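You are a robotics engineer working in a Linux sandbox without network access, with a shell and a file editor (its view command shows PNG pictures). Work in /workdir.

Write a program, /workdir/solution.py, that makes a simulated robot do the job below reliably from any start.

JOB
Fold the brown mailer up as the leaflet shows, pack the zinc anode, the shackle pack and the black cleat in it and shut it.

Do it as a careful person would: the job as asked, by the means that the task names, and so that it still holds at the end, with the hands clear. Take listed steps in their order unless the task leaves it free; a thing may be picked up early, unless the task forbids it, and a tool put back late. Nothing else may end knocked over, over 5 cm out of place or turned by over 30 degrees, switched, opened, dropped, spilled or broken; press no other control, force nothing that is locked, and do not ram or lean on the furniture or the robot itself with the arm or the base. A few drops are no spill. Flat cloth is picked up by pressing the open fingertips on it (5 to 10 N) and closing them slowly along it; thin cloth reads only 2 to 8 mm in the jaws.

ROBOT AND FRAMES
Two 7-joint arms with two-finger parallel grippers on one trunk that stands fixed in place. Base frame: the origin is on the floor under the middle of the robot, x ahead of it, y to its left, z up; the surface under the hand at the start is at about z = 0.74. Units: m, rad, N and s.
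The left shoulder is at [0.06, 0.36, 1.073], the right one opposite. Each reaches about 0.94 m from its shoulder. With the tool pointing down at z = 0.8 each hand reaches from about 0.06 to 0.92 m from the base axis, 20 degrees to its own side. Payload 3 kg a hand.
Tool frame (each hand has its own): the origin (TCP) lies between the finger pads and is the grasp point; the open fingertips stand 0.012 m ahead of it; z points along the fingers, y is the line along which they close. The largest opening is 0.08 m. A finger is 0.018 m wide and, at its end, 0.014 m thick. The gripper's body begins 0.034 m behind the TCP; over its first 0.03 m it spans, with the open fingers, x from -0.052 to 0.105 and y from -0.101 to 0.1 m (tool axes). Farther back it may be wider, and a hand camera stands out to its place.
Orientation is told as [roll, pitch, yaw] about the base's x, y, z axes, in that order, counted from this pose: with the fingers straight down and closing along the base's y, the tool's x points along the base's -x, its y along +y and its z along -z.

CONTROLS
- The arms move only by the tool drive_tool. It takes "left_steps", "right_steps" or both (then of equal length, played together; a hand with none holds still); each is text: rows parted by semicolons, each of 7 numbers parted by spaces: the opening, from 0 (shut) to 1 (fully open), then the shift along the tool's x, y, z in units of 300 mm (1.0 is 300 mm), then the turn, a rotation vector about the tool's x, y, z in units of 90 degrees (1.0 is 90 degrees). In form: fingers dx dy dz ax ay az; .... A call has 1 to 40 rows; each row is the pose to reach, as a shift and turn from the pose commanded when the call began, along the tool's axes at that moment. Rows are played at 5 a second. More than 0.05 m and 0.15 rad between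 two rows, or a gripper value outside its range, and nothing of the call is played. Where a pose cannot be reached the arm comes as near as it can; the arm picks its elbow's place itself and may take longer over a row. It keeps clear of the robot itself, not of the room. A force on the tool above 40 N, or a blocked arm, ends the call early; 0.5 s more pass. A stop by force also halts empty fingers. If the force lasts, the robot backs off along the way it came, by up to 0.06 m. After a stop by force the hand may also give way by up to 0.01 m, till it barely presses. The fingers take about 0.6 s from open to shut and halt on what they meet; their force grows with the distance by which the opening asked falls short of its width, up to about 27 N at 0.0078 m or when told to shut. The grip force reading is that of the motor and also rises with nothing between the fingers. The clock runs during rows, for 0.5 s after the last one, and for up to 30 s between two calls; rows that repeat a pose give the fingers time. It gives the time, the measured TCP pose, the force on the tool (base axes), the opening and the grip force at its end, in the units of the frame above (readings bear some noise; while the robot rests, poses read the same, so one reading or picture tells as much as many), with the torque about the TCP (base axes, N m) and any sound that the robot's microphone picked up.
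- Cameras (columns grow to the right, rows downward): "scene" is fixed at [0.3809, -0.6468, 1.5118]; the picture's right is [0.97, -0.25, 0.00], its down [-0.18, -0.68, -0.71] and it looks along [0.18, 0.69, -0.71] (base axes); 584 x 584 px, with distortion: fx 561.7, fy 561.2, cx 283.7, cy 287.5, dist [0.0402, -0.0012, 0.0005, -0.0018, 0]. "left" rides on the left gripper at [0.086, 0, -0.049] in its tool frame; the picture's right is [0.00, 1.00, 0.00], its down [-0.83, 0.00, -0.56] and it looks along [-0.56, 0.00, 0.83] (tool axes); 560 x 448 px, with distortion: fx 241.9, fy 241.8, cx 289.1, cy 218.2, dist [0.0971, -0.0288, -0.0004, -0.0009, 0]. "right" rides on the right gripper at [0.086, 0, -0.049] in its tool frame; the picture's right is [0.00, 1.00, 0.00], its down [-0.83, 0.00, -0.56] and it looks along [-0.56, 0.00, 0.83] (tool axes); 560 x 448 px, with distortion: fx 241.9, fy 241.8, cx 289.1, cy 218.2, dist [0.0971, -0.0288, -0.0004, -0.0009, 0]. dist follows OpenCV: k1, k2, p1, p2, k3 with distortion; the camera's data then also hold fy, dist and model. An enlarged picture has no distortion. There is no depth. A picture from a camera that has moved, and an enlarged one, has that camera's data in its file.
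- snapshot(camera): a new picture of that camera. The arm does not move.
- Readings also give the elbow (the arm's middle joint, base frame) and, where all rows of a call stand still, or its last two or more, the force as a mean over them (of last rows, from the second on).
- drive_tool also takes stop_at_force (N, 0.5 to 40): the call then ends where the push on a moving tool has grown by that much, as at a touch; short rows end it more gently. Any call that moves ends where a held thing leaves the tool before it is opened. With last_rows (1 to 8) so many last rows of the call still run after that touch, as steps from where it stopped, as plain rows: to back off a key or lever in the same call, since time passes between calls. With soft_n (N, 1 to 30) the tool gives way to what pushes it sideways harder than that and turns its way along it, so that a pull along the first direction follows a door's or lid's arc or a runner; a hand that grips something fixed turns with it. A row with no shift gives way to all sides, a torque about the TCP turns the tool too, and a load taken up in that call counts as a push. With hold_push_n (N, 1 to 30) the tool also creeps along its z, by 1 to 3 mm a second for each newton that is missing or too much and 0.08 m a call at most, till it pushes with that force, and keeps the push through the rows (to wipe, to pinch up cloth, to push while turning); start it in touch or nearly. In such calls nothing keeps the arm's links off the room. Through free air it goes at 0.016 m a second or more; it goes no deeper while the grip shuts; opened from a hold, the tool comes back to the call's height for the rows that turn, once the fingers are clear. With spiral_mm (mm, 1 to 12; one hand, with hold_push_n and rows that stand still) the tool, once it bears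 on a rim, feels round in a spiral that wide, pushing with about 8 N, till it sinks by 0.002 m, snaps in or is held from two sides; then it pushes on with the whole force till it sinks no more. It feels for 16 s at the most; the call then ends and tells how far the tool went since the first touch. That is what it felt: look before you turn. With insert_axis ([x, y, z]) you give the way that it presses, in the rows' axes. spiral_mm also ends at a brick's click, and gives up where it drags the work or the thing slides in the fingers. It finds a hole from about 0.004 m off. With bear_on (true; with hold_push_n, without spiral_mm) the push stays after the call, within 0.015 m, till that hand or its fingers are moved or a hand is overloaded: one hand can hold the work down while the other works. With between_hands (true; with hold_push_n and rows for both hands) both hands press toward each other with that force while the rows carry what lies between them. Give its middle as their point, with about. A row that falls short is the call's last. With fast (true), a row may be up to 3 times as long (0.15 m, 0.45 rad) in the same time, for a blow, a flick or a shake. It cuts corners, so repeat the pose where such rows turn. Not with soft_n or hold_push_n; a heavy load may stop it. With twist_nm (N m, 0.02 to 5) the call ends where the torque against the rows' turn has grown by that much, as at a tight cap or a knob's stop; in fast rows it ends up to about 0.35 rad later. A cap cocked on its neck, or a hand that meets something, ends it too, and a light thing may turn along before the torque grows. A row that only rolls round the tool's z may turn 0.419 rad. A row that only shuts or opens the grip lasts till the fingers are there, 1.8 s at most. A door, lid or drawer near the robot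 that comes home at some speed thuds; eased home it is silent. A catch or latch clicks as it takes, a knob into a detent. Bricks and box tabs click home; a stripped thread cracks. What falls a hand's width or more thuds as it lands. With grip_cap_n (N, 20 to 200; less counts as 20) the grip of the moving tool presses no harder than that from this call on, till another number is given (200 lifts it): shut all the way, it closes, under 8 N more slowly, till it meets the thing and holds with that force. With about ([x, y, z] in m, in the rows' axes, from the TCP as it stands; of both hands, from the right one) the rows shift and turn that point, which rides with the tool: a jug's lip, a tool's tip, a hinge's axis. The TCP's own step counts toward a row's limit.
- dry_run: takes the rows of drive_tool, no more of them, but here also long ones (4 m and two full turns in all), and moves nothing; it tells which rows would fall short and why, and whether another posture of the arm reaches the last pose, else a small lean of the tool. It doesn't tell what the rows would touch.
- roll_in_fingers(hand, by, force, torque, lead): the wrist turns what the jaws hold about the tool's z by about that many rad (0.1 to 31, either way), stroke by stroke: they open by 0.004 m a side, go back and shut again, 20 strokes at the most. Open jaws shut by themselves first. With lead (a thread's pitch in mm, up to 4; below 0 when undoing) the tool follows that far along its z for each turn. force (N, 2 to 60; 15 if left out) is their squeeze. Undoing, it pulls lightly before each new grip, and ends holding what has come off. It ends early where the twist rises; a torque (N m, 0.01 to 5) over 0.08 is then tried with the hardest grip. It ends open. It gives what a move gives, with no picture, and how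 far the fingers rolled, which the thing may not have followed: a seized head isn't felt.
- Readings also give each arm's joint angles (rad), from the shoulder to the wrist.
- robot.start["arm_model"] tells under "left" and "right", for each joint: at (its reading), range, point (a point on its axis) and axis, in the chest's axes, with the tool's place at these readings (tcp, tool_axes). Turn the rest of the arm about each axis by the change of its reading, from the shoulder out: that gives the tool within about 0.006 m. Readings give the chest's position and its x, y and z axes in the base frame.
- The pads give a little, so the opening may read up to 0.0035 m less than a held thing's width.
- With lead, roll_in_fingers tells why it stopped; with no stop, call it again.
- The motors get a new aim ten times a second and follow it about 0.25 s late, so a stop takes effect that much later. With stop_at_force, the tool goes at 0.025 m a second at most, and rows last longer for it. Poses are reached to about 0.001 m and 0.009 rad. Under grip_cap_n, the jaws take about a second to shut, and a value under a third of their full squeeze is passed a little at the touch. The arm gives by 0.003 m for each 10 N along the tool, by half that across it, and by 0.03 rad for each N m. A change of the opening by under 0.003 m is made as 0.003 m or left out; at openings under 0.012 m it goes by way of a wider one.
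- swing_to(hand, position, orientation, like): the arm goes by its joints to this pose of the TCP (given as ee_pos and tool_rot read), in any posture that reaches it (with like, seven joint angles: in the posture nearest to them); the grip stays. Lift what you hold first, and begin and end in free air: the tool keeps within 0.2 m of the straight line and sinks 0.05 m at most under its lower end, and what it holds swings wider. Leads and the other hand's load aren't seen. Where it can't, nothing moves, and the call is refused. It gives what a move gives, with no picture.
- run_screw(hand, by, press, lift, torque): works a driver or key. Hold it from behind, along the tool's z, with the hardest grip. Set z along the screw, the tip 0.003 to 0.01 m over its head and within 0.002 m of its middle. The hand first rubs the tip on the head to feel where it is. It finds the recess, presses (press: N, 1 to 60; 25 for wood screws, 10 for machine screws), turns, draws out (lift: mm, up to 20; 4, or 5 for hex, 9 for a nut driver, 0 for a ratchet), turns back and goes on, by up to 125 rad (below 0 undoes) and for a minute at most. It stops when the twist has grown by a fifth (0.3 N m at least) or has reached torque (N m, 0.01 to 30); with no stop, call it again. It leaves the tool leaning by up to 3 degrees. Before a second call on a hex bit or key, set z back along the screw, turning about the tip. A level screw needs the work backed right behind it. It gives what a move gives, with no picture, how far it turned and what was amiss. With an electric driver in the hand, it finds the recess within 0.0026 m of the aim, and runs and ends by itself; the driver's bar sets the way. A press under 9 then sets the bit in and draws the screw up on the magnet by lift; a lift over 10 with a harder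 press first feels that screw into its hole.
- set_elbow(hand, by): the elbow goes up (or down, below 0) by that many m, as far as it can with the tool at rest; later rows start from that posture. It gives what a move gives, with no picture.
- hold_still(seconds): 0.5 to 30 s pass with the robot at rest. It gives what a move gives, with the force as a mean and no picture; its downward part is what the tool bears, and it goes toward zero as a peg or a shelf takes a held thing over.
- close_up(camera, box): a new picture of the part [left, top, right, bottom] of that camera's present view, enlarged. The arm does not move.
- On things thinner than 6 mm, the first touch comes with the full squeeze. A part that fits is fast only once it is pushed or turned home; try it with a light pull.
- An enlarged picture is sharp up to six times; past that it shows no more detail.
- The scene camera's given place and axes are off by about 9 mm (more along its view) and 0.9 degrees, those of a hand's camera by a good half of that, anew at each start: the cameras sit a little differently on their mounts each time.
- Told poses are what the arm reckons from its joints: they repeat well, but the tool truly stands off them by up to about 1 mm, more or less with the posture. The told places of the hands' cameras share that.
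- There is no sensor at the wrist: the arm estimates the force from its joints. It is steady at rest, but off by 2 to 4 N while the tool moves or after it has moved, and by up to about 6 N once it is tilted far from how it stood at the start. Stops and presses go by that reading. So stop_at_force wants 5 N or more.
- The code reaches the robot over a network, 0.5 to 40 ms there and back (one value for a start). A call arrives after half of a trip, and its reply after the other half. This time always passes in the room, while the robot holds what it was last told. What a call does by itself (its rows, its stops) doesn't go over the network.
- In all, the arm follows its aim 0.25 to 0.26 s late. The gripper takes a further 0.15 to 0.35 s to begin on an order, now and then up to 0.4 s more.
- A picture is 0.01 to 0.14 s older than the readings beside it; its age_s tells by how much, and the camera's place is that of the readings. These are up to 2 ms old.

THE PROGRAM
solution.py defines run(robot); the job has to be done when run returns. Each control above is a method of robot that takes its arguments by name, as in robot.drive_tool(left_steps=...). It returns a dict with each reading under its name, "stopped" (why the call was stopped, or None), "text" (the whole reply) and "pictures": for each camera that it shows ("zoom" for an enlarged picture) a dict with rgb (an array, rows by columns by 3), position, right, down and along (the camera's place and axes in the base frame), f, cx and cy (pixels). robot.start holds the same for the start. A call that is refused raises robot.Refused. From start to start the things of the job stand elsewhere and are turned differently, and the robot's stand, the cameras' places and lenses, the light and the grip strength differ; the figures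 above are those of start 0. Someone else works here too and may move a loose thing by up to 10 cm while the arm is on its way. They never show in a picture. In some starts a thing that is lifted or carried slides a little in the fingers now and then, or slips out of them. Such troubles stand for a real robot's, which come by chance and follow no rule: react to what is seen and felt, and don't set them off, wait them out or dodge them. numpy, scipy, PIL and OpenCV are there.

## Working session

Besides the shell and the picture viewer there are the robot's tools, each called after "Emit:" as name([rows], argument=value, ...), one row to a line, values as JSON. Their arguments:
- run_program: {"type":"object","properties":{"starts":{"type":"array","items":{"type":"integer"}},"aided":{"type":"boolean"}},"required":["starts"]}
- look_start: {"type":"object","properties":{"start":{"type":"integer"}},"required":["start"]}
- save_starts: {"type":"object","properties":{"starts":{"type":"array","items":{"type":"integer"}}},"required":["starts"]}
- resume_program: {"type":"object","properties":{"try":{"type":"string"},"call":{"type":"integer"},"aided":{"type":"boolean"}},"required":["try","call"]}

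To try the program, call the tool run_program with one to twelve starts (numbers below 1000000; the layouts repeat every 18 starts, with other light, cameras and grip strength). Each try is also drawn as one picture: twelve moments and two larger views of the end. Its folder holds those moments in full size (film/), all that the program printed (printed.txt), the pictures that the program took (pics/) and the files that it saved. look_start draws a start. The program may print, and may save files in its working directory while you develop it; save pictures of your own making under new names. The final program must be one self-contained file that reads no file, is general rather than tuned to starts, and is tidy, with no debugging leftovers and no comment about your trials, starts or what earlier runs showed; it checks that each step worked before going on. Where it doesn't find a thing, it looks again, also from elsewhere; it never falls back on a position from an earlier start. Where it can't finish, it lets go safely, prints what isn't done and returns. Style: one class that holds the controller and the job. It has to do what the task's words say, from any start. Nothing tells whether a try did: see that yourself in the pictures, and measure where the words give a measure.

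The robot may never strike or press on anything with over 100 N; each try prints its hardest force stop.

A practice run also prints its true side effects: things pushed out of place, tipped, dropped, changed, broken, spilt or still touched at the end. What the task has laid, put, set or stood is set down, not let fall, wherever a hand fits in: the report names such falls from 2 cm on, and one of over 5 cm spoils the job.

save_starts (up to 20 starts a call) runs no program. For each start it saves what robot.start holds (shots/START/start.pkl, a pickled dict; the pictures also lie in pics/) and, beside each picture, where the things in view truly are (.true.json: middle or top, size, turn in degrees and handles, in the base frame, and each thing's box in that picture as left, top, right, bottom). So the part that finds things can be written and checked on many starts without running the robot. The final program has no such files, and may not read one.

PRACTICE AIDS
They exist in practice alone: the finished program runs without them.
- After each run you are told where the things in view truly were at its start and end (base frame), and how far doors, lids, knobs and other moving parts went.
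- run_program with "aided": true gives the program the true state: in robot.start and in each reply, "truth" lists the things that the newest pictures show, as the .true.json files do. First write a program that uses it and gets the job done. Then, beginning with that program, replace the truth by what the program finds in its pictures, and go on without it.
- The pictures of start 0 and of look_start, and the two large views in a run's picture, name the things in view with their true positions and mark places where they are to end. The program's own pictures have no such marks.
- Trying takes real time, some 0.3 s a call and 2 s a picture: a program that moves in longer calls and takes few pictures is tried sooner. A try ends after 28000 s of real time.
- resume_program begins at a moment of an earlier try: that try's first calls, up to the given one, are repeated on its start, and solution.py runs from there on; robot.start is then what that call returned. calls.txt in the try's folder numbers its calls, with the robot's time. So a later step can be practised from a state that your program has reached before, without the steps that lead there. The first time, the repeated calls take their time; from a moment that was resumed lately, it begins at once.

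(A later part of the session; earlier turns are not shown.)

```bash
cd /workdir; cat fin/b.py
```

```text
    # Seeing

    def eye(self, side, place, height, yaw):
        """The pose that puts the hand's camera this high above a place, or as near to that as the arm gets with ease."""
        pose = aim(np.r_[place, BENCH + height], yaw, 20, 0, self.pose[side][6], (0.086, 0, -0.049))
        while stretch(side, pose) > 0.695:
            pose = shifted(pose, from_shoulder(side, pose) * (-0.01, -0.01, 0))
        return pose

    def look(self, side, pose):
        """A picture from this pose, taken once the hand is at rest."""
        self.go(side, pose, pose, pose)
        picture = self.call("snapshot", camera=NAME[side])["pictures"][NAME[side]]
        return dict(picture, side=side, log=np.log(cv2.GaussianBlur(picture["rgb"].astype(np.float32), (0, 0), 0.7) + 10))

    def project(self, view, points, mount=None):
        """The pixels of these points, and which of them are in the picture and clear of the fingers."""
        mount = (mount or self.mount)[view["side"]]
        local = (points - np.array(view["position"])) @ np.array([view["right"], view["down"], view["along"]]).T
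        local += np.cross(mount[:3], local) + mount[3:]
        x, y = np.moveaxis(local[..., :2] / np.maximum(local[..., 2:], 0.01), -1, 0)
        k1, k2, p1, p2, k3 = view["dist"]
        r = np.minimum(x * x + y * y, 2.5)
        scale = 1 + r * (k1 + r * (k2 + r * k3))
        column = view["cx"] + view["f"] * (x * scale + 2 * p1 * x * y + p2 * (r + 2 * x * x))
        row = view["cy"] + view["fy"] * (y * scale + 2 * p2 * x * y + p1 * (r + 2 * y * y))
        return np.stack([column, row], -1), (column > 1) & (column < view["rgb"].shape[1] - 2) & (row > 1) & (y < 0.24)

    def sample(self, view, tint, points):
        """A weighted sum of the log colours at a grid of points; NaN where they are not seen."""
        pixels, seen = self.project(view, points)
        values = cv2.remap(view["log"] @ np.float32(tint), pixels.astype(np.float32), None, cv2.INTER_LINEAR)
        return np.where(seen, values, np.float32(np.nan))

    def card_share(self, view, us, vs, w):
        """The share of a grid of points in the mailer's frame at which the view shows brown card."""
        self.note("card %s" % self.sample(view, BROWN, self.patch(us, vs, w)).ravel().round(2))
        return np.mean(self.sample(view, BROWN, self.patch(us, vs, w)) > 0.27)

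    def search(self, views, shape, middle, reach, yaws):
        """The best score (1 at most) and place of a shape within reach [dx, dy] of `middle`."""
        cell = shape.inside * 0.65
        edges = shape.edges[::1 + len(shape.edges) // 64]
        pairs = [(edge[:2] - shape.inside * edge[2:], edge[:2] + shape.outside * edge[2:]) for edge in edges]
        pairs += [(np.add(hole, (0, aside)), hole) for hole in shape.holes for aside in (-0.008, 0.008)] * 4
        pad, (nx, ny) = int(np.linalg.norm(pairs, axis=2).max() / cell) + 2, (np.array(reach) / cell).astype(int)
        xs, ys = (centre + cell * np.arange(-n - pad, n + pad + 1) for centre, n in zip(middle, (nx, ny)))
        found = []
        for view in views:
            top, blueness = (self.sample(view, tint, grid(xs, ys, shape.height)) for tint in (shape.tint, np.negative(BROWN)))
            own = np.where(np.clip(blueness, *shape.blueness) == blueness, top, np.float32(np.nan))
            for yaw in yaws:
                score = 0
                for pair in pad + np.rint(np.array(pairs) @ spin(yaw)[:2, :2].T / cell).astype(int):
                    inner, outer = (values[i:i + 2 * nx + 1, j:j + 2 * ny + 1] for values, (i, j) in zip((own, top), pair))
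                    score += cv2.patchNaNs(np.tanh(inner - outer), 0)
                i, j = np.unravel_index(score.argmax(), score.shape)
                found.append((score[i, j] / len(pairs), np.array([xs[pad + i], ys[pad + j], yaw])))
        return max(found, key=lambda option: option[0])

    def offsets(self, view, shape, place, reach):
        """How far outward each point of the outline really is; NaN where no edge shows."""
        points, normals = outline(shape, place)
        steps = np.arange(-reach - 0.002, reach + 0.00201, 0.00025)
        profiles = self.sample(view, shape.tint, points[:, None] + steps[:, None] * normals[:, None])
        drops = cv2.blur(np.nan_to_num(profiles[:, :-16] - profiles[:, 16:]), (5, 1))
        clear = (drops.max(axis=1) > 0.35) & ~np.isnan(profiles).any(axis=1)
        return np.where(clear, steps[8:-8][drops.argmax(axis=1)], np.nan)

    def edge_marks(self, view, shape, place, reach):
        """Which points of the outline have an edge within reach, and that edge's pixels and normals in the picture."""
        points, normals = outline(shape, place)
        offsets = self.offsets(view, shape, place, reach)
        clear = ~np.isnan(offsets)
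        edge = (points + offsets[:, None] * normals)[clear]
        pixels = self.project(view, edge)[0]
        along = self.project(view, edge + np.cross([0, 0, 0.001], normals[clear]))[0] - pixels
        return clear, pixels, along[:, ::-1] * [1, -1] / np.linalg.norm(along, axis=1, keepdims=True)

    def fit(self, views, shape, place, reaches, calibrate=False):
        """Draw the outline onto the edges in the views; with `calibrate`, also correct the cameras' mounts.
        Gives the share of the outline that lies on an edge in the best view, and the place."""
        def unpack(values):
            return values[:3] * [1, 1, 200], dict(zip(NAME, values[3:].reshape(2, 6))) if calibrate else self.mount

        def misfit(values, marks):
            place, mount = unpack(values)
            points = outline(shape, place)[0]
            return np.concatenate([((self.project(view, points[clear], mount)[0] - pixels) * across).sum(axis=1)
                                   for view, (clear, pixels, across) in zip(views, marks)] + [values[3:] * 100])

        values = np.r_[np.divide(place, [1, 1, 200]), np.ravel(list(self.mount.values())) if calibrate else []]
        for reach in reaches:
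            marks = [self.edge_marks(view, shape, place, reach) for view in views]
            if sum(mark[0].sum() for mark in marks) < 8:
                return 0.0, place
            values = least_squares(misfit, values, loss="soft_l1", f_scale=0.4, x_scale=0.001, args=(marks,)).x
            place, self.mount = unpack(values)
        return max(np.mean(np.abs(self.offsets(view, shape, place, 0.004)) < 0.002) for view in views), place

    def tour(self):
        """Pictures of the whole work place, from three sides with each hand."""
        views, detour = [], next(self.detours)
        for side in (RIGHT, LEFT):
            self.reset(side, 0)
            for x, y, yaw in ((0.47, 0.14, 0), (0.58, -0.02, 90), (0.71, 0.14, 180)):
                views.append(self.look(side, self.eye(side, (x, 0.04 - side * (y + detour)), 0.41, side * yaw)))
            self.retire(side, lift=0)
        return views

    def boundary(self, views, xs, ys, axis):
        """Where the blue mat begins, going along xs (axis 0) or ys (axis 1); the blank is left out."""
        points = grid(xs, ys, 0)
        points[(np.abs((points - self.point(0, 0.08, 0)) @ spin(self.yaw)) < [0.235, 0.205, 1]).all(axis=-1)] = np.nan
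        brown = np.moveaxis([self.sample(view, BROWN, points) for view in views], axis + 1, 0)
        fall = np.nan_to_num(np.tanh((brown[:-6] - brown[6:]) / 0.3)).sum(axis=(1, 2))
        return (xs, ys)[axis][3 + np.convolve(fall, np.ones(5), "same").argmax()]

    def spot(self, name, views):
        """Search the bench for an item."""
        middle, reach = (self.edge + 0.26, np.mean(self.mat)), (0.25, np.ptp(self.mat) / 2 + 0.1)
        score, place = self.search(views, SHAPES[name], middle, reach, range(0, 180, 10))
        self.note("spot %s %.2f %s" % (name, score, place))
        if score < 0.65:
            raise Failure(f"the {name} was not found")
        self.places[name] = place

    def survey(self):
        """Find the blank, correct the cameras' mounts on it, and find the bench's edge, the mat, the leaflet and the items."""
        self.move({side: [self.rest(side)] for side in NAME})
        views = self.tour()
        self.mount = {side: np.zeros(6) for side in NAME}
        place = self.search(views, BLANK, (0.58, 0.04), (0.26, 0.3), range(-180, 180, 5))[1]
        share, place = self.fit(views, BLANK, place, (0.018, 0.008, 0.004, 0.003), calibrate=True)
        if share < 0.5:
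            raise Failure("the blank was not found")
        self.centre, self.yaw = place[:2], wrap(place[2])
        self.edge = self.boundary(views, np.arange(0.24, 0.55, 0.001), np.arange(-0.35, 0.45, 0.004), 0)
        xs = self.edge + np.arange(0.02, 0.38, 0.004)
        self.mat = [self.boundary(views, xs, -side * np.arange(0.62, 0.15, -0.002), 1) for side in (RIGHT, LEFT)]
        self.lane = np.clip(np.mean(self.mat), -0.02, 0.05)
        score, self.leaflet = self.search(views, LEAFLET, (self.edge + 0.48, np.mean(self.mat)), (0.09, 0.2), range(-20, 21, 2))
        if score < 0.5:
            raise Failure("the leaflet was not found")
        self.note("survey %.2f edge %.4f mat %s leaflet %.2f" % (share, self.edge, np.round(self.mat, 3), score))
        for name in ITEMS:
            self.spot(name, views)

    def locate(self):
        """Find the mailer again, with both hands out of the way before and after. Gives the picture."""
        if self.seen[0] == self.reading["time_s"]:
            return self.seen[1]
        side = LEFT if self.shape is BLANK and self.point(0, 0.07, 0)[1] > 0.03 else RIGHT
        for aside, height in ((0, 0.38), (0, 0.39), (0.08, 0.43), (-0.08, 0.43), (0, 0.38)):
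            over = self.point(aside, 0.07 if self.shape is BLANK else -0.03, 0)[:2]
            over[1] = side * min(side * over[1], 0.1)
            view = self.look(side, self.eye(side, over, height, side * ((side * self.yaw + 135) % 180 - 45)))
            place = self.search([view], self.shape, self.centre, (0.13, 0.13), self.yaw + np.arange(-48, 49, 4))[1]
            share, place = self.fit([view], self.shape, place, (0.008, 0.004, 0.003))
            if share < 0.55:
                self.note("not located %.2f" % share)
                continue
            moved = np.linalg.norm(place[:2] - self.centre)
            self.centre, self.yaw = place[:2], wrap(place[2])
            self.note("located %.2f" % share)
            if moved < 0.04:
                self.go(side, self.rest(side))
                self.seen = self.reading["time_s"], view
                return view
        raise Failure("the mailer was not found")
```

```bash
cd /workdir; cat fin/c.py
```

```text
    # Sliding and turning the mailer

    def edge_place(self):
        """Where the base's middle belongs for the front wall to overhang the bench."""
        return np.array([self.edge + 0.066, self.lane])

    def route(self, goal, turn, corners=CORNERS):
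        """The places (centre, yaw) through a turn that ends at `goal`; they keep near the robot, far from the leaflet."""
        places = []
        for angle in np.linspace(0, turn, int(abs(turn) / 5) + 2):
            axes = spin(self.yaw + angle)
            centre = np.array([max(STAND, self.edge - 0.08) - (corners @ axes[0, :2]).min(), goal[1] - axes[1, 1] * 0.05])
            share = np.clip(abs(turn - angle) / 40, 0, 1)
            places.append((share * centre + (1 - share) * goal, self.yaw + angle))
        return places

    @staticmethod
    def hooks(centre, yaw, corner, flips, play, height):
        """Each hand with one fingertip on a side flap and the other just lower, in the corner between flap and ear."""
        poses = {}
        for side in NAME:
            su, sv = -side * np.array(corner)
            hook = sv * (-1) ** flips[side]
            point = np.r_[centre, BENCH + CARD + height] + spin(yaw) @ [su * (0.149 + play), sv * (0.025 + play), 0]
            poses[side] = aim(point, yaw + 180 * flips[side], 0, -hook * 2.1, 0.03 / 0.08, (0, -hook * 0.015, TIP))
        return poses

    def plan_stroke(self, goal, turn):
        """The longest part of a turn that the hands can make from two opposite corners."""
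        way = [(self.centre, self.yaw), *self.route(goal, turn)]
        options = []
        for *corner, left, right in itertools.product((1, -1), (1, -1), range(-3, 3), range(-2, 4)):
            flips, count, room = {LEFT: left, RIGHT: right}, 0, 1.0
            for place in way:
                poses = self.hooks(*place, corner, flips, 0, 0)
                spread = poses[LEFT][1] - poses[RIGHT][1]
                if spread < -0.02 or not all(self.reaches(side, poses[side]) for side in NAME):
                    break
                count, room = count + 1, min(room, spread)
            options.append((count + room, corner, flips, way[:count]))
        corner, flips, way = max(options, key=lambda option: option[0])[1:]
        if len(way) < 2:
            raise Failure("the blank is out of reach")
        return corner, flips, way

    def square_up(self):
        """Slide the flat blank until its front wall faces the robot and overhangs the bench."""
        goal = self.edge_place()
        for _ in range(8):
            self.locate()
            turn = wrap(-90 - self.yaw)
            if abs(turn) < 4 and (np.abs(self.centre - goal) < (0.006, 0.03)).all():
                return
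            corner, flips, way = self.plan_stroke(goal, turn)
            landing = [self.hooks(*way[0], corner, flips, 0.005, height) for height in (0.01, 0.002, -0.002)]
            stroke = [self.hooks(*place, corner, flips, 0.001, -0.002) for place in way]
            self.approach(landing[0])
            with suppress(Bump):
                for poses, step in ((landing[1:], 0.002), (stroke, 0.014)):
                    self.move({side: [pose[side] for pose in poses] for side in NAME}, step)
                self.centre, self.yaw = way[-1]
            self.move({side: [raised(self.pose[side], 0.012)] for side in NAME}, step=0.004)
            self.retire(LEFT, RIGHT)
        raise Failure("the blank could not be brought to the bench's edge")

    def carry(self, side, turn, goal):
        """Slide and turn the mailer on the bench by its standing front wall, as far as the wrist goes with one grip."""
        def on_wall(yaw, opening):
            return aim(self.point(0, -0.054, 0.038), yaw, opening=opening)

        yaws = [yaw for yaw in self.yaw + 180 * np.arange(-3, 4) if -66 <= side * yaw <= 232]
        options = [(abs(np.clip(side * (yaw + turn), -62, 228) - side * yaw), yaw) for yaw in yaws]
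        most, yaw = max(options, key=lambda option: option[0] - 0.001 * abs(side * option[1] - 90))
        self.approach({side: on_wall(yaw, 0.6)}, 0.08)
        self.go(side, on_wall(yaw, 0.6), step=0.02)
        self.pinch(side, "front wall")
        path, first = [], self.yaw
        lying = (CORNERS[:, 1] > -0.054) & ((CORNERS[:, 1] < 0.054) | (not self.standing))
        for centre, turned in self.route(goal, turn, CORNERS[lying])[1:]:
            if abs(turned - first) < most + 0.1:
                self.centre, self.yaw = centre, turned
                path.append(on_wall(yaw + turned - first, 0))
        self.go(side, *path, step=0.016)
        self.grip(side, 0.6)
        self.note("carried")
        self.retire(side)

    def settle(self, side=RIGHT, yaw=-90, x=WORK):
        """Find the mailer and bring it to where the next step needs it."""
        goal = np.array([x, self.lane])
        for _ in range(5):
            self.locate()
            turn = wrap(yaw - self.yaw)
            if abs(turn) < 5 and (np.abs(self.centre - goal) < (0.009, 0.02)).all():
                return
            self.carry(side, turn, goal)
        raise Failure("the mailer could not be slid into place")

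    # Front and back wall: one hand holds the blank down, the other gets under the wall where it overhangs the bench

    def wall_contact(self, u, end, angle, radius):
        """A point on the outside of the front (end -1) or back (end 1) wall, raised by this angle."""
        cos, sin = np.cos(np.radians(angle)), np.sin(np.radians(angle))
        return self.point(u, end * (0.054 + radius * cos + 0.0015 * sin), CARD / 2 + radius * sin - 0.0015 * cos)

    def raise_front_wall(self):
        def push(angle, radius=0.052):
            return aim(self.wall_contact(0.05, -1, angle, radius), wrap(self.yaw + 90) + np.interp(angle, [0, 120], [180, 170]),
                       np.interp(angle, [-15, 0, 60], [23, 33, 48]), tool=(0.008, 0, TIP))

        self.approach({RIGHT: push(-16, 0.075)}, 0.06)
        self.go(RIGHT, push(-16, 0.075), push(-21, 0.059), step=0.012)
        hold = self.at(LEFT, 0.035, 0.02, CARD, 0, 41, 0, 0.9, tool=(-0.007, 0, TIP))
        self.approach({LEFT: hold}, 0.02)
        self.press(LEFT, hold, 15)
        self.go(RIGHT, *map(push, range(-15, 146, 5)), step=0.008)
        self.note("front 145")
        self.wait(14)
        self.go(RIGHT, *map(push, range(125, 60, -10)), push(65, 0.07), step=0.02)
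        self.note("front done")
        self.rise(LEFT, 0.015, step=0.005)
        self.retire(LEFT)
        self.retire(RIGHT, lift=0.03)

    def raise_back_wall(self):
        def push(angle, radius=None):
            radius = radius or np.interp(angle, [-5, 0, 100, 135], [0.215, 0.208, 0.208, 0.12])
            return aim(self.wall_contact(-0.04, 1, angle, radius), self.yaw + 115, np.interp(angle, [-5, 0, 90], [23, 33, 50]),
                       tool=(0.008, 0, TIP))

        hold = aim(self.point(0.19, 0, CARD), self.yaw - 180, -15, 0, 0.8, (0.007, 0, TIP))
        self.approach({LEFT: hold}, 0.02)
        self.press(LEFT, hold, 15)
        self.approach({RIGHT: push(-5.3, 0.236)}, 0.06)
        self.go(RIGHT, push(-5.3, 0.236), push(-5.8), step=0.012)
        self.go(RIGHT, *map(push, np.linspace(-3, 142, 46)), step=0.015)
        self.note("back 142")
        self.wait(12)
        self.go(RIGHT, *map(push, range(125, 50, -10)), push(50, 0.25), step=0.03)
        self.note("back done")
        self.retire(RIGHT)
        self.rise(LEFT, 0.015, step=0.005)
        self.retire(LEFT)

    # Ears: one hand holds the front wall while the other works

    def wall_hold(self, side, opening=0.0):
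        return self.at(side, 0.054, -0.054, 0.045, 90, -40, 0, opening)

    def hold_wall(self, side):
        pose = self.wall_hold(side, 0.55)
        self.approach({side: backed(pose, 0.04)}, 0.03)
        self.go(side, backed(pose, 0.04), pose, step=0.015)
        self.pinch(side, "front wall")

    def let_go_wall(self, side):
        self.grip(side, 0.55)
        self.go(side, backed(self.wall_hold(side, 0.55), 0.04), step=0.015)
        self.retire(side)

    def ear_contact(self, side, end, hinge, angle, radius, height, gap, hand, fingers=(-1, 1)):
        """A hand against the outside of the front (end -1) or back (end 1) ear, whose hinge lies at v = hinge."""
        cos, sin = np.cos(np.radians(angle)), np.sin(np.radians(angle))
        u, v = 0.09 + radius * cos, hinge - end * radius * sin
        return against(self.at(side, u, v, height, *hand), self.point(side * u, v, 0.052),
                       self.direction(side * sin, end * cos, 0), (0, 0, 1), gap, fingers)

    def front_ear(self, side, angle, gap=0.0):
        return self.ear_contact(side, -1, -0.054, angle, np.interp(angle, [0, 90], [0.04, 0.036]), 0.035, gap, [0])

    def back_ear(self, side, angle, gap=0.0):
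        """The open jaws straddle the ear and turn with it, which keeps the gripper clear of the lid's wing."""
        opening = np.interp(angle, [75, 120], [0.9, 0.6])
        hand = (np.interp(angle, [0, 15, 100], [90, 85, 5]), np.interp(angle, [60, 100], [-34, -25]),
                np.interp(angle, [0, 15, 30, 60, 100], [-7, 1, 12, 19, 25]), opening, (0, -0.04 * opening, TIP))
        return self.ear_contact(side, 1, np.interp(angle, [30, 100], [0.055, 0.06]), angle, 0.04, 0.033, gap, hand, [-side])

    def fold_ears(self, side):
        self.approach({side: backed(self.back_ear(side, 0, 0.023), 0.04)}, 0.03)
        for push, gap, way_out in ((self.back_ear, 0.023, (60, 30, 0)), (self.front_ear, 0.007, ())):
            self.go(side, backed(push(side, 0, gap), 0.04))
            self.go(side, push(side, 0, gap), push(side, 0), step=0.01)
            self.go(side, *[push(side, angle) for angle in np.linspace(0, 150, 21)], step=0.008)
            self.note("ear 150")
            self.wait(4)
            self.go(side, *[push(side, angle) for angle in (130, 110, 90)], push(side, 85, 0.008), step=0.015)
            self.go(side, backed(self.pose[side], 0.055), *[backed(push(side, angle), 0.07) for angle in way_out])
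            self.note("ear done")

    # Sides

    def tilted(self, pose, angle):
        """The pose after a turn backward about the back wall's crease."""
        return swung(pose, self.point(0, 0.054, CARD / 2), self.direction(-1, 0, 0), angle)

    def lid_hold(self, side, angle, opening=0.0, press=0.0):
        """The jaws on the lid's upper corner, with the back wall standing at this angle."""
        return self.tilted(self.at(side, 0.078, 0.054, 0.142 - press, 90, -50, 0, opening), 90 - angle)

    def hold_lid(self, side):
        """Change the grip from the front wall to the lid, and stand the back wall upright with it."""
        self.grip(side, 0.55)
        self.go(side, backed(self.wall_hold(side, 0.55), 0.05), backed(self.lid_hold(side, 76, 1), 0.07))
        self.go(side, self.lid_hold(side, 76, 1), step=0.02)
        self.note("at lid")
        self.pinch(side, "lid")
        self.go(side, *[self.lid_hold(side, angle, press=0.0035) for angle in (76, 80, 84, 87, 90)], step=0.008)
        self.note("upright")

    def let_go_lid(self, side):
        self.go(side, self.lid_hold(side, 89, 0.4))
        self.go(side, backed(self.pose[side], 0.06), step=0.02)
        self.retire(side, lift=0.02)

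    def flap_push(self, side, angle, yaw=90, radius=None):
        """The shut fingers under a side flap; as it rises, they make way for the lid's wing."""
        cos, sin = np.cos(np.radians(angle)), np.sin(np.radians(angle))
        pitch = np.interp(angle, [4, 20, 45, 65], [-25, -38, -38, -25]) * (yaw / 90) ** 2
        radius = radius or np.interp(angle, [4, 20, 65, 90], [0.124, 0.116, 0.114, 0.106])
        v = np.interp(yaw, [0, 90], [-0.004, np.interp(angle, [4, 28, 45, 62], [-0.026, -0.006, -0.01, -0.033])])
        pose = self.at(side, 0.0935 + radius * cos, v, CARD / 2 + radius * sin, yaw, pitch, tool=(-0.0075 * yaw / 90, 0, TIP))
        if angle < 70:
            return pose
        along = self.direction(side * cos, 0, sin)
        return against(pose, self.point(side * 0.0935, 0, 0) + 0.131 * along, self.direction(side * sin, 0, -cos), along)

    def lift_flap(self, side):
        """Tilt the mailer by its front wall, so that the fingers get under a side flap."""
        hold = self.pose[-side]
        self.go(-side, *[self.tilted(hold, angle) for angle in (6, 12, 18, 24)], step=0.01)
        self.note("tilted")
        self.approach({side: self.flap_push(side, 2, radius=0.155)}, 0.05)
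        self.go(side, self.flap_push(side, 3, radius=0.155), self.flap_push(side, 3.5), step=0.012)
        self.go(side, *[self.flap_push(side, angle) for angle in range(8, 41, 4)], step=0.01)
        self.go(-side, *[self.tilted(hold, angle) for angle in (18, 12, 6, 0)], step=0.01)
        self.note("level")

    def swing_flap(self, side, first, last):
        self.go(side, *[self.flap_push(side, angle) for angle in np.linspace(first, last, 10)], step=0.012)

    def roll_push(self, side, angle):
        """One finger against the inner wall, folded over by this angle; the other one outside the outer wall."""
        cos, sin = np.cos(np.radians(angle)), np.sin(np.radians(angle))
        hinge = np.array([0.0935 - 0.007 * np.sin(np.radians(angle / 2)), 0.0639 + 0.007 * np.cos(np.radians(angle / 2))])
        u, w = hinge + 0.042 * np.array([-sin, cos]) + CARD / 2 * np.array([cos, sin])
        pad = u + np.interp(angle, [75, 105], [0.0125, 0])
        gap = max(np.interp(angle, [105, 130], [0.108, 0.097]) - pad, 0)
        return self.at(side, pad + gap / 2, np.interp(angle, [0, 60], [-0.004, -0.012]), w, 0, opening=gap / 0.08)

    def roll_side(self, side):
        """Stand the lifted flap up, roll its inner wall over the ears and lock it."""
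        self.clicks = 0
        self.swing_flap(side, 40, 70)
        self.go(side, *[self.flap_push(side, np.interp(yaw, [55, 90], [90, 70]), yaw) for yaw in np.linspace(90, 0, 13)])
        self.note("turned")
        self.go(side, *[self.roll_push(side, angle) for angle in range(0, 161, 5)], step=0.006)
        self.note("rolled")
        self.seat(side)
        self.retire(side, lift=0.02)
        self.note("side done")

    def seat(self, side):
        """Close on the double wall just short of clamping it, and press it down till its two tabs click home."""
        def jaws(w, gap, u=0.0903):
            return self.at(side, u, -0.012, w, 0, opening=gap / 0.08)

        gap = 0.0101
        for _ in range(9):
            with suppress(Bump):
                self.go(side, jaws(0.028, 0.02, 0.087), step=0.002)
                self.go(side, jaws(0.028, gap + 0.004, 0.0885))
                self.go(side, jaws(0.028, gap))
                self.note("closed g%.4f" % self.gap(side))
                if self.gap(side) < 0.013:
                    self.go(side, jaws(0.024, gap), step=0.002)
                    self.go(side, jaws(0.018, gap), step=0.002)
                    self.note("pressed g%.4f z%.4f" % (self.gap(side), self.read(side, "ee_pos")[2] - 0.752))
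            if self.clicks >= 2:
                break
            gap += np.clip(0.0095 - self.gap(side), -0.001, 0.0005)
        self.grip(side, 0.035 / 0.08)
        self.sync(side)
        self.go(side, jaws(0.08, 0.035), step=0.02)
        if self.clicks < 2:
            raise Failure("a side wall did not lock")
```

```bash
cd /workdir; cat fin/d.py fin/e.py
```

```text
    # The items

    def cramped(self, pose):
        """How far an upright hand reaches in over the standing mailer."""
        x, y = np.abs(footprint(pose) - self.centre).T
        return np.minimum(0.15 - y, 0.09 - x).max() if self.standing else -1

    def grasp(self, name, place):
        """The hand and its pose for an item; the hand turns askew or leans where that keeps it in reach and over free bench."""
        side = LEFT if place[1] > (self.centre[1] if self.standing else self.lane) else RIGHT
        opening, options = (ITEMS[name].width + 0.036) / 0.08, []
        for askew, flip, lean in itertools.product((0, -15, 15, -28, 28), range(-3, 4), (0, -14, 14)):
            pose = aim([*place[:2], BENCH + 0.007], place[2] + askew + 180 * flip, lean, 0, opening, (-0.008, 0, TIP))
            if -75 <= side * pose[3] <= 185:
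                y, span = footprint(pose)[:, 1], stretch(side, pose)
                beyond_mat = max(y.max() - self.mat[1], self.mat[0] - y.min())
                strain = 3 * max(self.overreach(pose) + 0.005, span - 0.705, 0.235 - span)
                trouble = max(0, strain, beyond_mat - 0.1, self.cramped(pose))
                options.append((trouble + abs(askew) * 0.0003 + abs(lean) * 0.001 + abs(pose[3] - side * 40) * 0.00001, pose))
        return side, min(options, key=lambda option: option[0])[1]

    def find(self, name):
        """Look at an item from right above, and search the bench if it is gone. Gives the grasp; the hand stays over it."""
        shape, busy = SHAPES[name], None
        for attempt in range(5):
            expected = self.places[name]
            side, pose = self.grasp(name, expected)
            if busy != side:
                if busy:
                    self.retire(busy, lift=0)
                self.reset(side, pose[3])
            busy = side
            height = 0.34 if self.standing and abs(expected[1] - self.centre[1]) < 0.25 else 0.29
            view = self.look(side, self.eye(side, expected[:2], height, pose[3] if expected[0] < 0.66 else side * 90))
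            score, place = self.search([view], shape, expected[:2], (0.13, 0.13), range(0, 180, 6))
            if score < (0.68 if attempt else 0.8):
                self.note("not found %s %.2f %s" % (name, score, place))
                self.retire(side, lift=0)
                self.spot(name, self.tour())
                busy = None
                continue
            self.places[name] = place = self.fit([view], shape, place, (0.005, 0.003))[1]
            self.note("found %s %.2f %s" % (name, score, place))
            if np.linalg.norm(place[:2] - expected[:2]) < 0.035 and self.grasp(name, place)[0] == side:
                return self.grasp(name, place)
        raise Failure(f"the {name} was not found")

    def check_held(self):
        side, name = self.held
        if self.gap(side) < 0.006:
            raise Failure(f"the {name} is not in the jaws")

    def pick(self, name):
        """Take an item and raise it a little; where it lies too near the standing mailer, slide the mailer away first.
        Gives the hand, or None if the item is in the mailer."""
        side, pose = self.find(name)
        if self.cramped(pose) > 0:
            self.retire(side, lift=0)
            if (np.abs((self.places[name][:2] - self.centre) @ spin(self.yaw)[:2, :2]) < (0.085, 0.05)).all():
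                return None
            aside = np.clip(self.places[name][1] + side * 0.27 - self.lane, -0.14, 0.14)
            self.carry(side, wrap(-90 - self.yaw), np.array([WORK, self.lane + aside]))
            self.locate()
            side, pose = self.find(name)
        self.go(side, raised(pose, 0.12))
        view, place = self.look(side, raised(pose, 0.06)), self.places[name]
        self.note("again %s %s" % (name, (lambda r: (round(float(r[0]), 2), (r[1] - place)[:2] @ spin(pose[3])[:2, :2]))(self.search([view], SHAPES[name], place[:2], (0.06, 0.06), place[2:]))))
        if np.linalg.norm(self.search([view], SHAPES[name], place[:2], (0.06, 0.06), place[2:])[1] - place) > 0.016:
            raise Failure(f"the {name} has been moved")
        self.go(side, raised(pose, 0.018))
        if self.go(side, pose, step=0.005, stop_at_force=12):
            self.rise(side, 0.003)
        self.grip(side, 0)
        self.note("gripped %.4f" % self.gap(side))
        if not -0.004 < self.gap(side) - ITEMS[name].held < 0.005:
            raise Failure(f"the {name} was missed")
        self.held = side, name
        self.rise(side, 0.028, step=0.012)
        self.check_held()
        return side

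    def let_go(self, room):
        """Open the jaws by `room`, and remember where the item is."""
        side, name = self.held
        self.held, self.places[name] = None, np.r_[self.pose[side][:2], self.pose[side][3] % 180]
        self.loosen(side, room)

    def set_down(self):
        """Lower the held item till it touches, and let go."""
        side = self.held[0]
        if self.gap(side) > 0.006:
            self.go(side, raised(self.pose[side], BENCH + 0.008 + TIP - self.pose[side][2]), step=0.006, stop_at_force=8)
        self.let_go(0.025)

    def spacing(self, name, place):
        """How far a place is from the nearest other item."""
        return min(np.linalg.norm(place[:2] - other[:2]) for key, other in self.places.items() if key != name)

    def clearance(self, name, place):
        """How far an item at this place keeps from the hands' work, from the blank's way and from the other items."""
        corners = np.multiply([(-1, -1), (1, -1), (1, 1), (-1, 1)], ITEMS[name][:2]) / 2 @ spin(place[2])[:2, :2].T + place[:2]
        aside, ahead = np.abs(corners[:, 1] - self.lane).min(), corners[:, 0] - WORK
        from_hands = min(aside - 0.26, max(aside - 0.355, -0.062 - ahead.max(), ahead.min() + 0.004))
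        blank = CORNERS @ spin(self.yaw)[:2, :2].T
        turning_place = self.route(self.edge_place(), wrap(-90 - self.yaw))[0][0]
        way = cv2.convexHull(np.float32([*(blank + self.centre), *(blank + turning_place)]))
        from_way = min(-cv2.pointPolygonTest(way, tuple(corner), True) for corner in corners) - 0.012
        return min(from_hands, from_way, self.spacing(name, place) - 0.06)

    def park(self, name):
        """Set an item aside, at the nearest free spot."""
        def merit(spot):
            room = min(self.clearance(name, spot), self.spacing(name, spot) - 0.085, 0.015)
            return room - 0.01 * np.linalg.norm(spot[:2] - self.places[name][:2])

        side = self.pick(name)
        if not side:
            return
        nearest, *farther = self.lane - side * np.arange(0.29, 0.4, 0.01)
        ys = [nearest] + [y for y in farther if self.mat[0] + 0.05 < y < self.mat[1] - 0.05]
        xs = np.arange(max(0.41, self.edge + 0.06), self.edge + 0.37, 0.01)
        spot = max((np.array([x, y, 0]) for x in xs for y in ys), key=merit)
        self.go(side, aim([*spot[:2], BENCH + 0.036], 0, tool=(-0.008, 0, TIP)), step=0.025)
        self.check_held()
        self.set_down()
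        self.note("parked %s %s" % (name, spot))
        self.retire(side)

    def clear_way(self):
        """Set aside the items that lie in the way of the folding, also those that have been moved there since."""
        view = self.locate()
        for name in ITEMS:
            score, place = self.search([view], SHAPES[name], self.places[name][:2], (0.12, 0.12), range(0, 180, 10))
            if score > 0.85 and np.linalg.norm(place[:2] - self.places[name][:2]) > 0.025:
                self.note("MOVED %s %.2f %s" % (name, score, place))
                self.places[name] = place
                self.cleared.discard(name)
        for name in ITEMS:
            if name not in self.cleared and self.clearance(name, self.places[name]) < 0:
                self.park(name)
            self.cleared.add(name)

    def gained(self):
        """Whether something has come into the mailer since the last look into it."""
        view = self.locate()
        floor = self.patch(np.arange(-0.08, 0.081, 0.002), np.arange(-0.05, 0.051, 0.002), 0.015)
        before, self.contents = self.contents, np.array([self.sample(view, tint, floor) for tint in ((4, 0, -4), (0, 2, 0))])
        if before is None:
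            return False
        changed = cv2.erode(np.uint8(np.abs(self.contents - before).max(axis=0) > 1), np.ones((3, 3), np.uint8))
        self.note("gained %d" % changed.sum())
        return changed.sum() > 40

    def put_in(self, side, name):
        """Bring the held item over the side wall, lower it as far as the hand goes in, and let go."""
        u, out = side * ITEMS[name].u, self.pose[side].copy()
        out[1] = self.centre[1] - side * max(0.26, abs(out[1] - self.centre[1]))
        way = [self.pose[side], out, self.at(side, 0.26, -0.03, 0.034, 0), self.at(side, 0.22, -0.02, 0.09, 0),
               self.at(side, u, -0.012, 0.09, 0), self.at(side, u, -0.003, 0.08, 0)]
        self.go(side, *way[1:], step=0.025)
        self.go(side, self.at(side, u, -0.003, 0.021, 0), step=0.005, stop_at_force=10)
        self.note("lowered %.4f %.4f" % (self.gap(side), self.pose[side][2] - BENCH - TIP))
        self.check_held()
        if self.pose[side][2] - TIP > BENCH + 0.05:
            self.go(side, *way[::-1], step=0.025)
            raise Failure(f"the {name} met the mailer's rim")
        self.let_go(0.008)
        opening = self.pose[side][6]
        self.go(side, *[self.at(side, u, v, w, 0, opening=opening) for v, w in ((-0.003, 0.06), (-0.023, 0.095))], step=0.02)
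        self.retire(side, lift=0)

    # The lid

    def tuck_hold(self, side, opening):
        """The jaws on the tuck from above, across the middle, so that they are near the other hand's wing."""
        return self.at(side, -0.03, 0.054, 0.191, 90, -8, 0, opening)

    def hold_tuck(self, side):
        self.approach({side: backed(self.tuck_hold(side, 0.6), 0.05)})
        self.go(side, self.tuck_hold(side, 0.6), step=0.025)
        self.pinch(side, "tuck")
        self.note("tuck held")

    def wing_push(self, side, angle, gap=0.0):
        """The front finger against the wing, folded by this angle; the rear finger stays behind the lid."""
        cos, sin, edge = np.cos(np.radians(angle)), np.sin(np.radians(angle)), 0.012 * (angle < 90)
        hinge, along = self.point(side * 0.082, 0.054, 0.128), self.direction(side * cos, -sin, 0)
        pose = aim(hinge + (0.034 + edge) * along, side * 90 + wrap(self.yaw + 90), -65, 0, 0.65,
                   (-0.0075, side * (0.026 + edge), TIP))
        return against(pose, hinge + 0.053 * along, self.direction(side * sin, cos, 0), along, gap, [side])

    def fold_wing(self, side):
        """Swing the wing round and squeeze it nearly flat on the lid, so that it springs back to a right angle."""
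        start = self.wing_push(side, 0, 0.012)
        self.approach({side: backed(start, 0.04)})
        self.go(side, start, step=0.025)
        self.go(side, *[self.wing_push(side, angle) for angle in np.linspace(0, 135, 19)], step=0.008)
        self.go(side, self.at(side, 0.059, 0.0499, 0.128, 90, -65, 0, 0.011 / 0.08, (-0.0075, 0, TIP)))
        self.wait(4)
        self.note("flat %.4f" % self.gap(side))
        self.go(side, self.wing_push(side, 135))
        way = [self.wing_push(side, angle) for angle in (120, 105, 90)]
        self.go(side, *way, backed(way[-1], 0.04), step=0.012)
        self.note("wing done")

    def hold_box(self, side):
        pose = self.at(side, 0.089, 0, 0.0692, 90, -40, 0, 0.65, (-0.0075, 0, TIP))
        self.approach({side: backed(pose, 0.04)})
        self.press(side, pose, 13)

    def fold_tuck(self, side):
        """Move the grip on the tuck to the hand's own side, and bend the tuck forward with it."""
        def bent(angle, opening=0.0):
            pose = self.at(side, 0.02, 0.054, 0.192, 90, 8, 0, opening)
            return swung(pose, self.point(0, 0.054, 0.1694), self.direction(1, 0, 0), angle)

        self.grip(side, 0.5)
        self.go(side, backed(self.tuck_hold(side, 0.5), 0.015), backed(bent(0, 0.5), 0.01), bent(0, 0.5), step=0.02)
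        self.pinch(side, "tuck")
        self.go(side, *map(bent, range(5, 86, 5)), step=0.01)
        self.wait(2)
        self.note("tuck bent")
        self.go(side, *map(bent, (75, 65, 55, 48)), step=0.01)
        self.grip(side, 0.35)
        self.go(side, backed(bent(48, 0.35), 0.05), step=0.025)
        self.note("tuck done")

    def straddle(self, side, lid, gap=0.0):
        """The open jaws across the corner between lid and tuck. As the lid comes down to this angle, they bend the
        tuck in so far that it passes behind the front wall."""
        first, second = np.radians([lid, np.interp(lid, [0, 18, 28, 42, 48], [45, 63, 75, 108, 121])])
        crease = np.array([0, 0.054 - 0.1055 * np.sin(first), 0.0639 + 0.1055 * np.cos(first)])
        cos, sin = np.cos(first + second), np.sin(first + second)
        along = np.array([0, -sin, cos])
        lean = max(lid + np.degrees(np.arcsin(0.73 * np.sin(second))) - 90, -25)
        pose = self.at(side, *crease + 0.035 * along, 90, 0, -lean, 0.05 / 0.08, (0, 0.025, TIP))
        return against(pose, self.point(*crease + 0.055 * along), self.direction(0, cos, sin), self.direction(*along), gap, [side])

    def lid_push(self, side, lid):
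        """The rear finger on the lid, the front one clear of its edge."""
        cos, sin = np.cos(np.radians(lid)), np.sin(np.radians(lid))
        return self.at(side, 0, 0.054 - 0.049 * sin, 0.0639 + CARD / 2 + 0.049 * cos, 90, 0, 0, 0.95, (0, -0.038, TIP))

    def lower_lid(self, side):
        """Bring the lid down with its tuck going in, and press its front edge home."""
        start = self.straddle(side, 0, 0.008)
        self.go(side, shifted(backed(start, 0.04), (-0.03, 0, 0.03)), backed(start, 0.03))
        self.go(side, start, step=0.015)
        self.note("over tuck")
        self.go(side, *[self.straddle(side, lid) for lid in np.linspace(2, 65, 32)], step=0.007)
        self.note("lid 65")
        for lid in (70, 80, 90):
            self.go(side, self.lid_push(side, lid), step=0.005)
            self.note("shut %d" % lid)
        self.wait(3)
        edge = self.at(side, 0.035, -0.046, 0.0653, 90)
        self.go(side, raised(self.pose[side], 0.02), raised(edge, 0.02), step=0.02)
        self.press(side, edge, 5)
        self.wait(6)
        self.rise(side, 0.02, step=0.01)
        self.note("shut")

    # The steps: each one finds the mailer first and ends with a check

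    def front_wall(self):
        self.shape = BLANK
        self.square_up()
        self.raise_front_wall()
        self.shape = FLAPS
        if self.card_share(self.locate(), np.linspace(-0.07, 0.07, 7), [-0.088], 0) > 0.6:
            raise Failure("the front wall did not stay up")

    def back_wall(self):
        self.settle(LEFT, 70, np.clip(WORK, self.edge + 0.135, self.edge + 0.246))
        self.raise_back_wall()
        if self.card_share(self.locate(), [-0.125, -0.118, 0.118, 0.125], [0.075, 0.085], 0.115) < 0.3:
            raise Failure("the back wall did not stay up")
        self.standing = True

    def ears(self, side):
        self.settle()
        self.hold_wall(-side)
        self.fold_ears(side)
        view = self.look(side, self.at(side, 0.2, 0, 0.16, 90))
        self.retire(side, lift=0)
        self.let_go_wall(-side)
        if self.card_share(view, side * np.array([0.082, 0.087, 0.092]), [-0.072, -0.068, 0.072, 0.076], 0) > 0.3:
            raise Failure("an ear did not stay turned in")

    def left_side(self):
        """The flap is creased first, so that it stays up while the other hand changes over to the lid."""
        self.settle()
        self.hold_wall(RIGHT)
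        self.shape = RIGHT_FLAP
        self.lift_flap(LEFT)
        self.swing_flap(LEFT, 40, 90)
        self.wait(2)
        self.swing_flap(LEFT, 85, 38)
        self.hold_lid(RIGHT)
        self.roll_side(LEFT)
        self.let_go_lid(RIGHT)

    def right_side(self):
        self.settle()
        self.hold_wall(LEFT)
        self.shape = LEFT_RIM
        self.lift_flap(RIGHT)
        self.roll_side(RIGHT)
        self.let_go_wall(LEFT)
        self.shape = RIM

    def pack(self, name):
        """An item that has slipped from the jaws into the mailer is left there."""
        if self.gained() and np.linalg.norm(self.places[name][:2] - self.centre) < 0.14:
            return
        side = self.pick(name)
        if side:
            self.put_in(side, name)
            if not self.gained():
                raise Failure(f"the {name} is not in the mailer")

    def wing(self, side):
        self.settle()
        self.hold_tuck(-side)
        self.fold_wing(side)
        self.grip(-side, 0.6)
        self.go(-side, backed(self.tuck_hold(-side, 0.6), 0.05), step=0.025)
        self.retire(LEFT, RIGHT, lift=0)
        if self.card_share(self.locate(), side * np.array([0.11, 0.116, 0.122]), [0.052, 0.056], 0.125) > 0.4:
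            raise Failure("a wing of the lid did not stay folded")

    def lid(self):
        self.locate()
        self.hold_tuck(RIGHT)
        self.hold_box(LEFT)
        self.fold_tuck(RIGHT)
        self.lower_lid(RIGHT)
        self.rise(LEFT, 0.02, step=0.005)
        self.retire(LEFT, RIGHT)
        above = self.locate()
        aslant = self.look(RIGHT, self.at(RIGHT, 0.14, 0, 0.27, 90, -10))
        self.retire(RIGHT, lift=0)
        vs = np.linspace(-0.04, 0.04, 9)
        if self.card_share(aslant, [-0.08], vs, 0.087) > 0.2 or self.card_share(above, [-0.107, 0.107], vs, 0.066) > 0.2:
            raise Failure("the lid did not stay shut")

    # The job

    def release(self):
        """Set down and let go of everything, and bring both hands to their resting places."""
        for side in NAME:
            self.sync(side)
        with suppress(Failure):
            if self.held:
                self.set_down()
        self.held = None
        busy = [side for side in NAME if np.linalg.norm(self.pose[side][:3] - self.rest(side)[:3]) > 0.01]
        for side in busy:
            with suppress(Failure):
                self.loosen(side, 0.025)
                self.sync(side)
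                self.go(side, backed(self.pose[side], 0.06), step=0.015)
        for side in busy:
            try:
                self.retire(side, lift=0.03)
            except Failure:
                with suppress(Failure):
                    self.go(side, self.halfway(side, self.pose[side]))
                self.reset(side, side * 60)

    def persist(self, step, *arguments):
        """Do a step, and begin it anew with free hands if it fails."""
        for tries_left in range(4, -1, -1):
            try:
                return step(*arguments)
            except Failure as failure:
                self.note("RETRY %s" % failure)
                self.release()
                if not tries_left:
                    raise

    def work(self):
        steps = [("find the mailer and the items", self.survey),
                 ("raise the front wall", self.front_wall),
                 ("raise the back wall", self.back_wall),
                 ("turn in the right ears", self.ears, RIGHT),
                 ("turn in the left ears", self.ears, LEFT),
                 ("lock the left side", self.left_side),
                 ("lock the right side", self.right_side),
                 *[(f"pack the {name}", self.pack, name) for name in ITEMS],
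                 ("fold the lid's right wing", self.wing, RIGHT),
                 ("fold the lid's left wing", self.wing, LEFT),
                 ("shut the lid", self.lid)]
        for index, (_, step, *arguments) in enumerate(steps):
            if not self.first <= index <= self.last: continue  # dev
            self.note("STEP %d %s" % (index, _))
            try:
                if self.places and self.shape is not RIM:
                    self.persist(self.clear_way)
                self.persist(step, *arguments)
            except Failure as failure:
                print(f"Stopped, because {failure}. Not done: {'; '.join(title for title, *_ in steps[index:])}.")
                self.note("FAILED %s" % failure)
                return
        print("The mailer is folded, packed and shut.")
```

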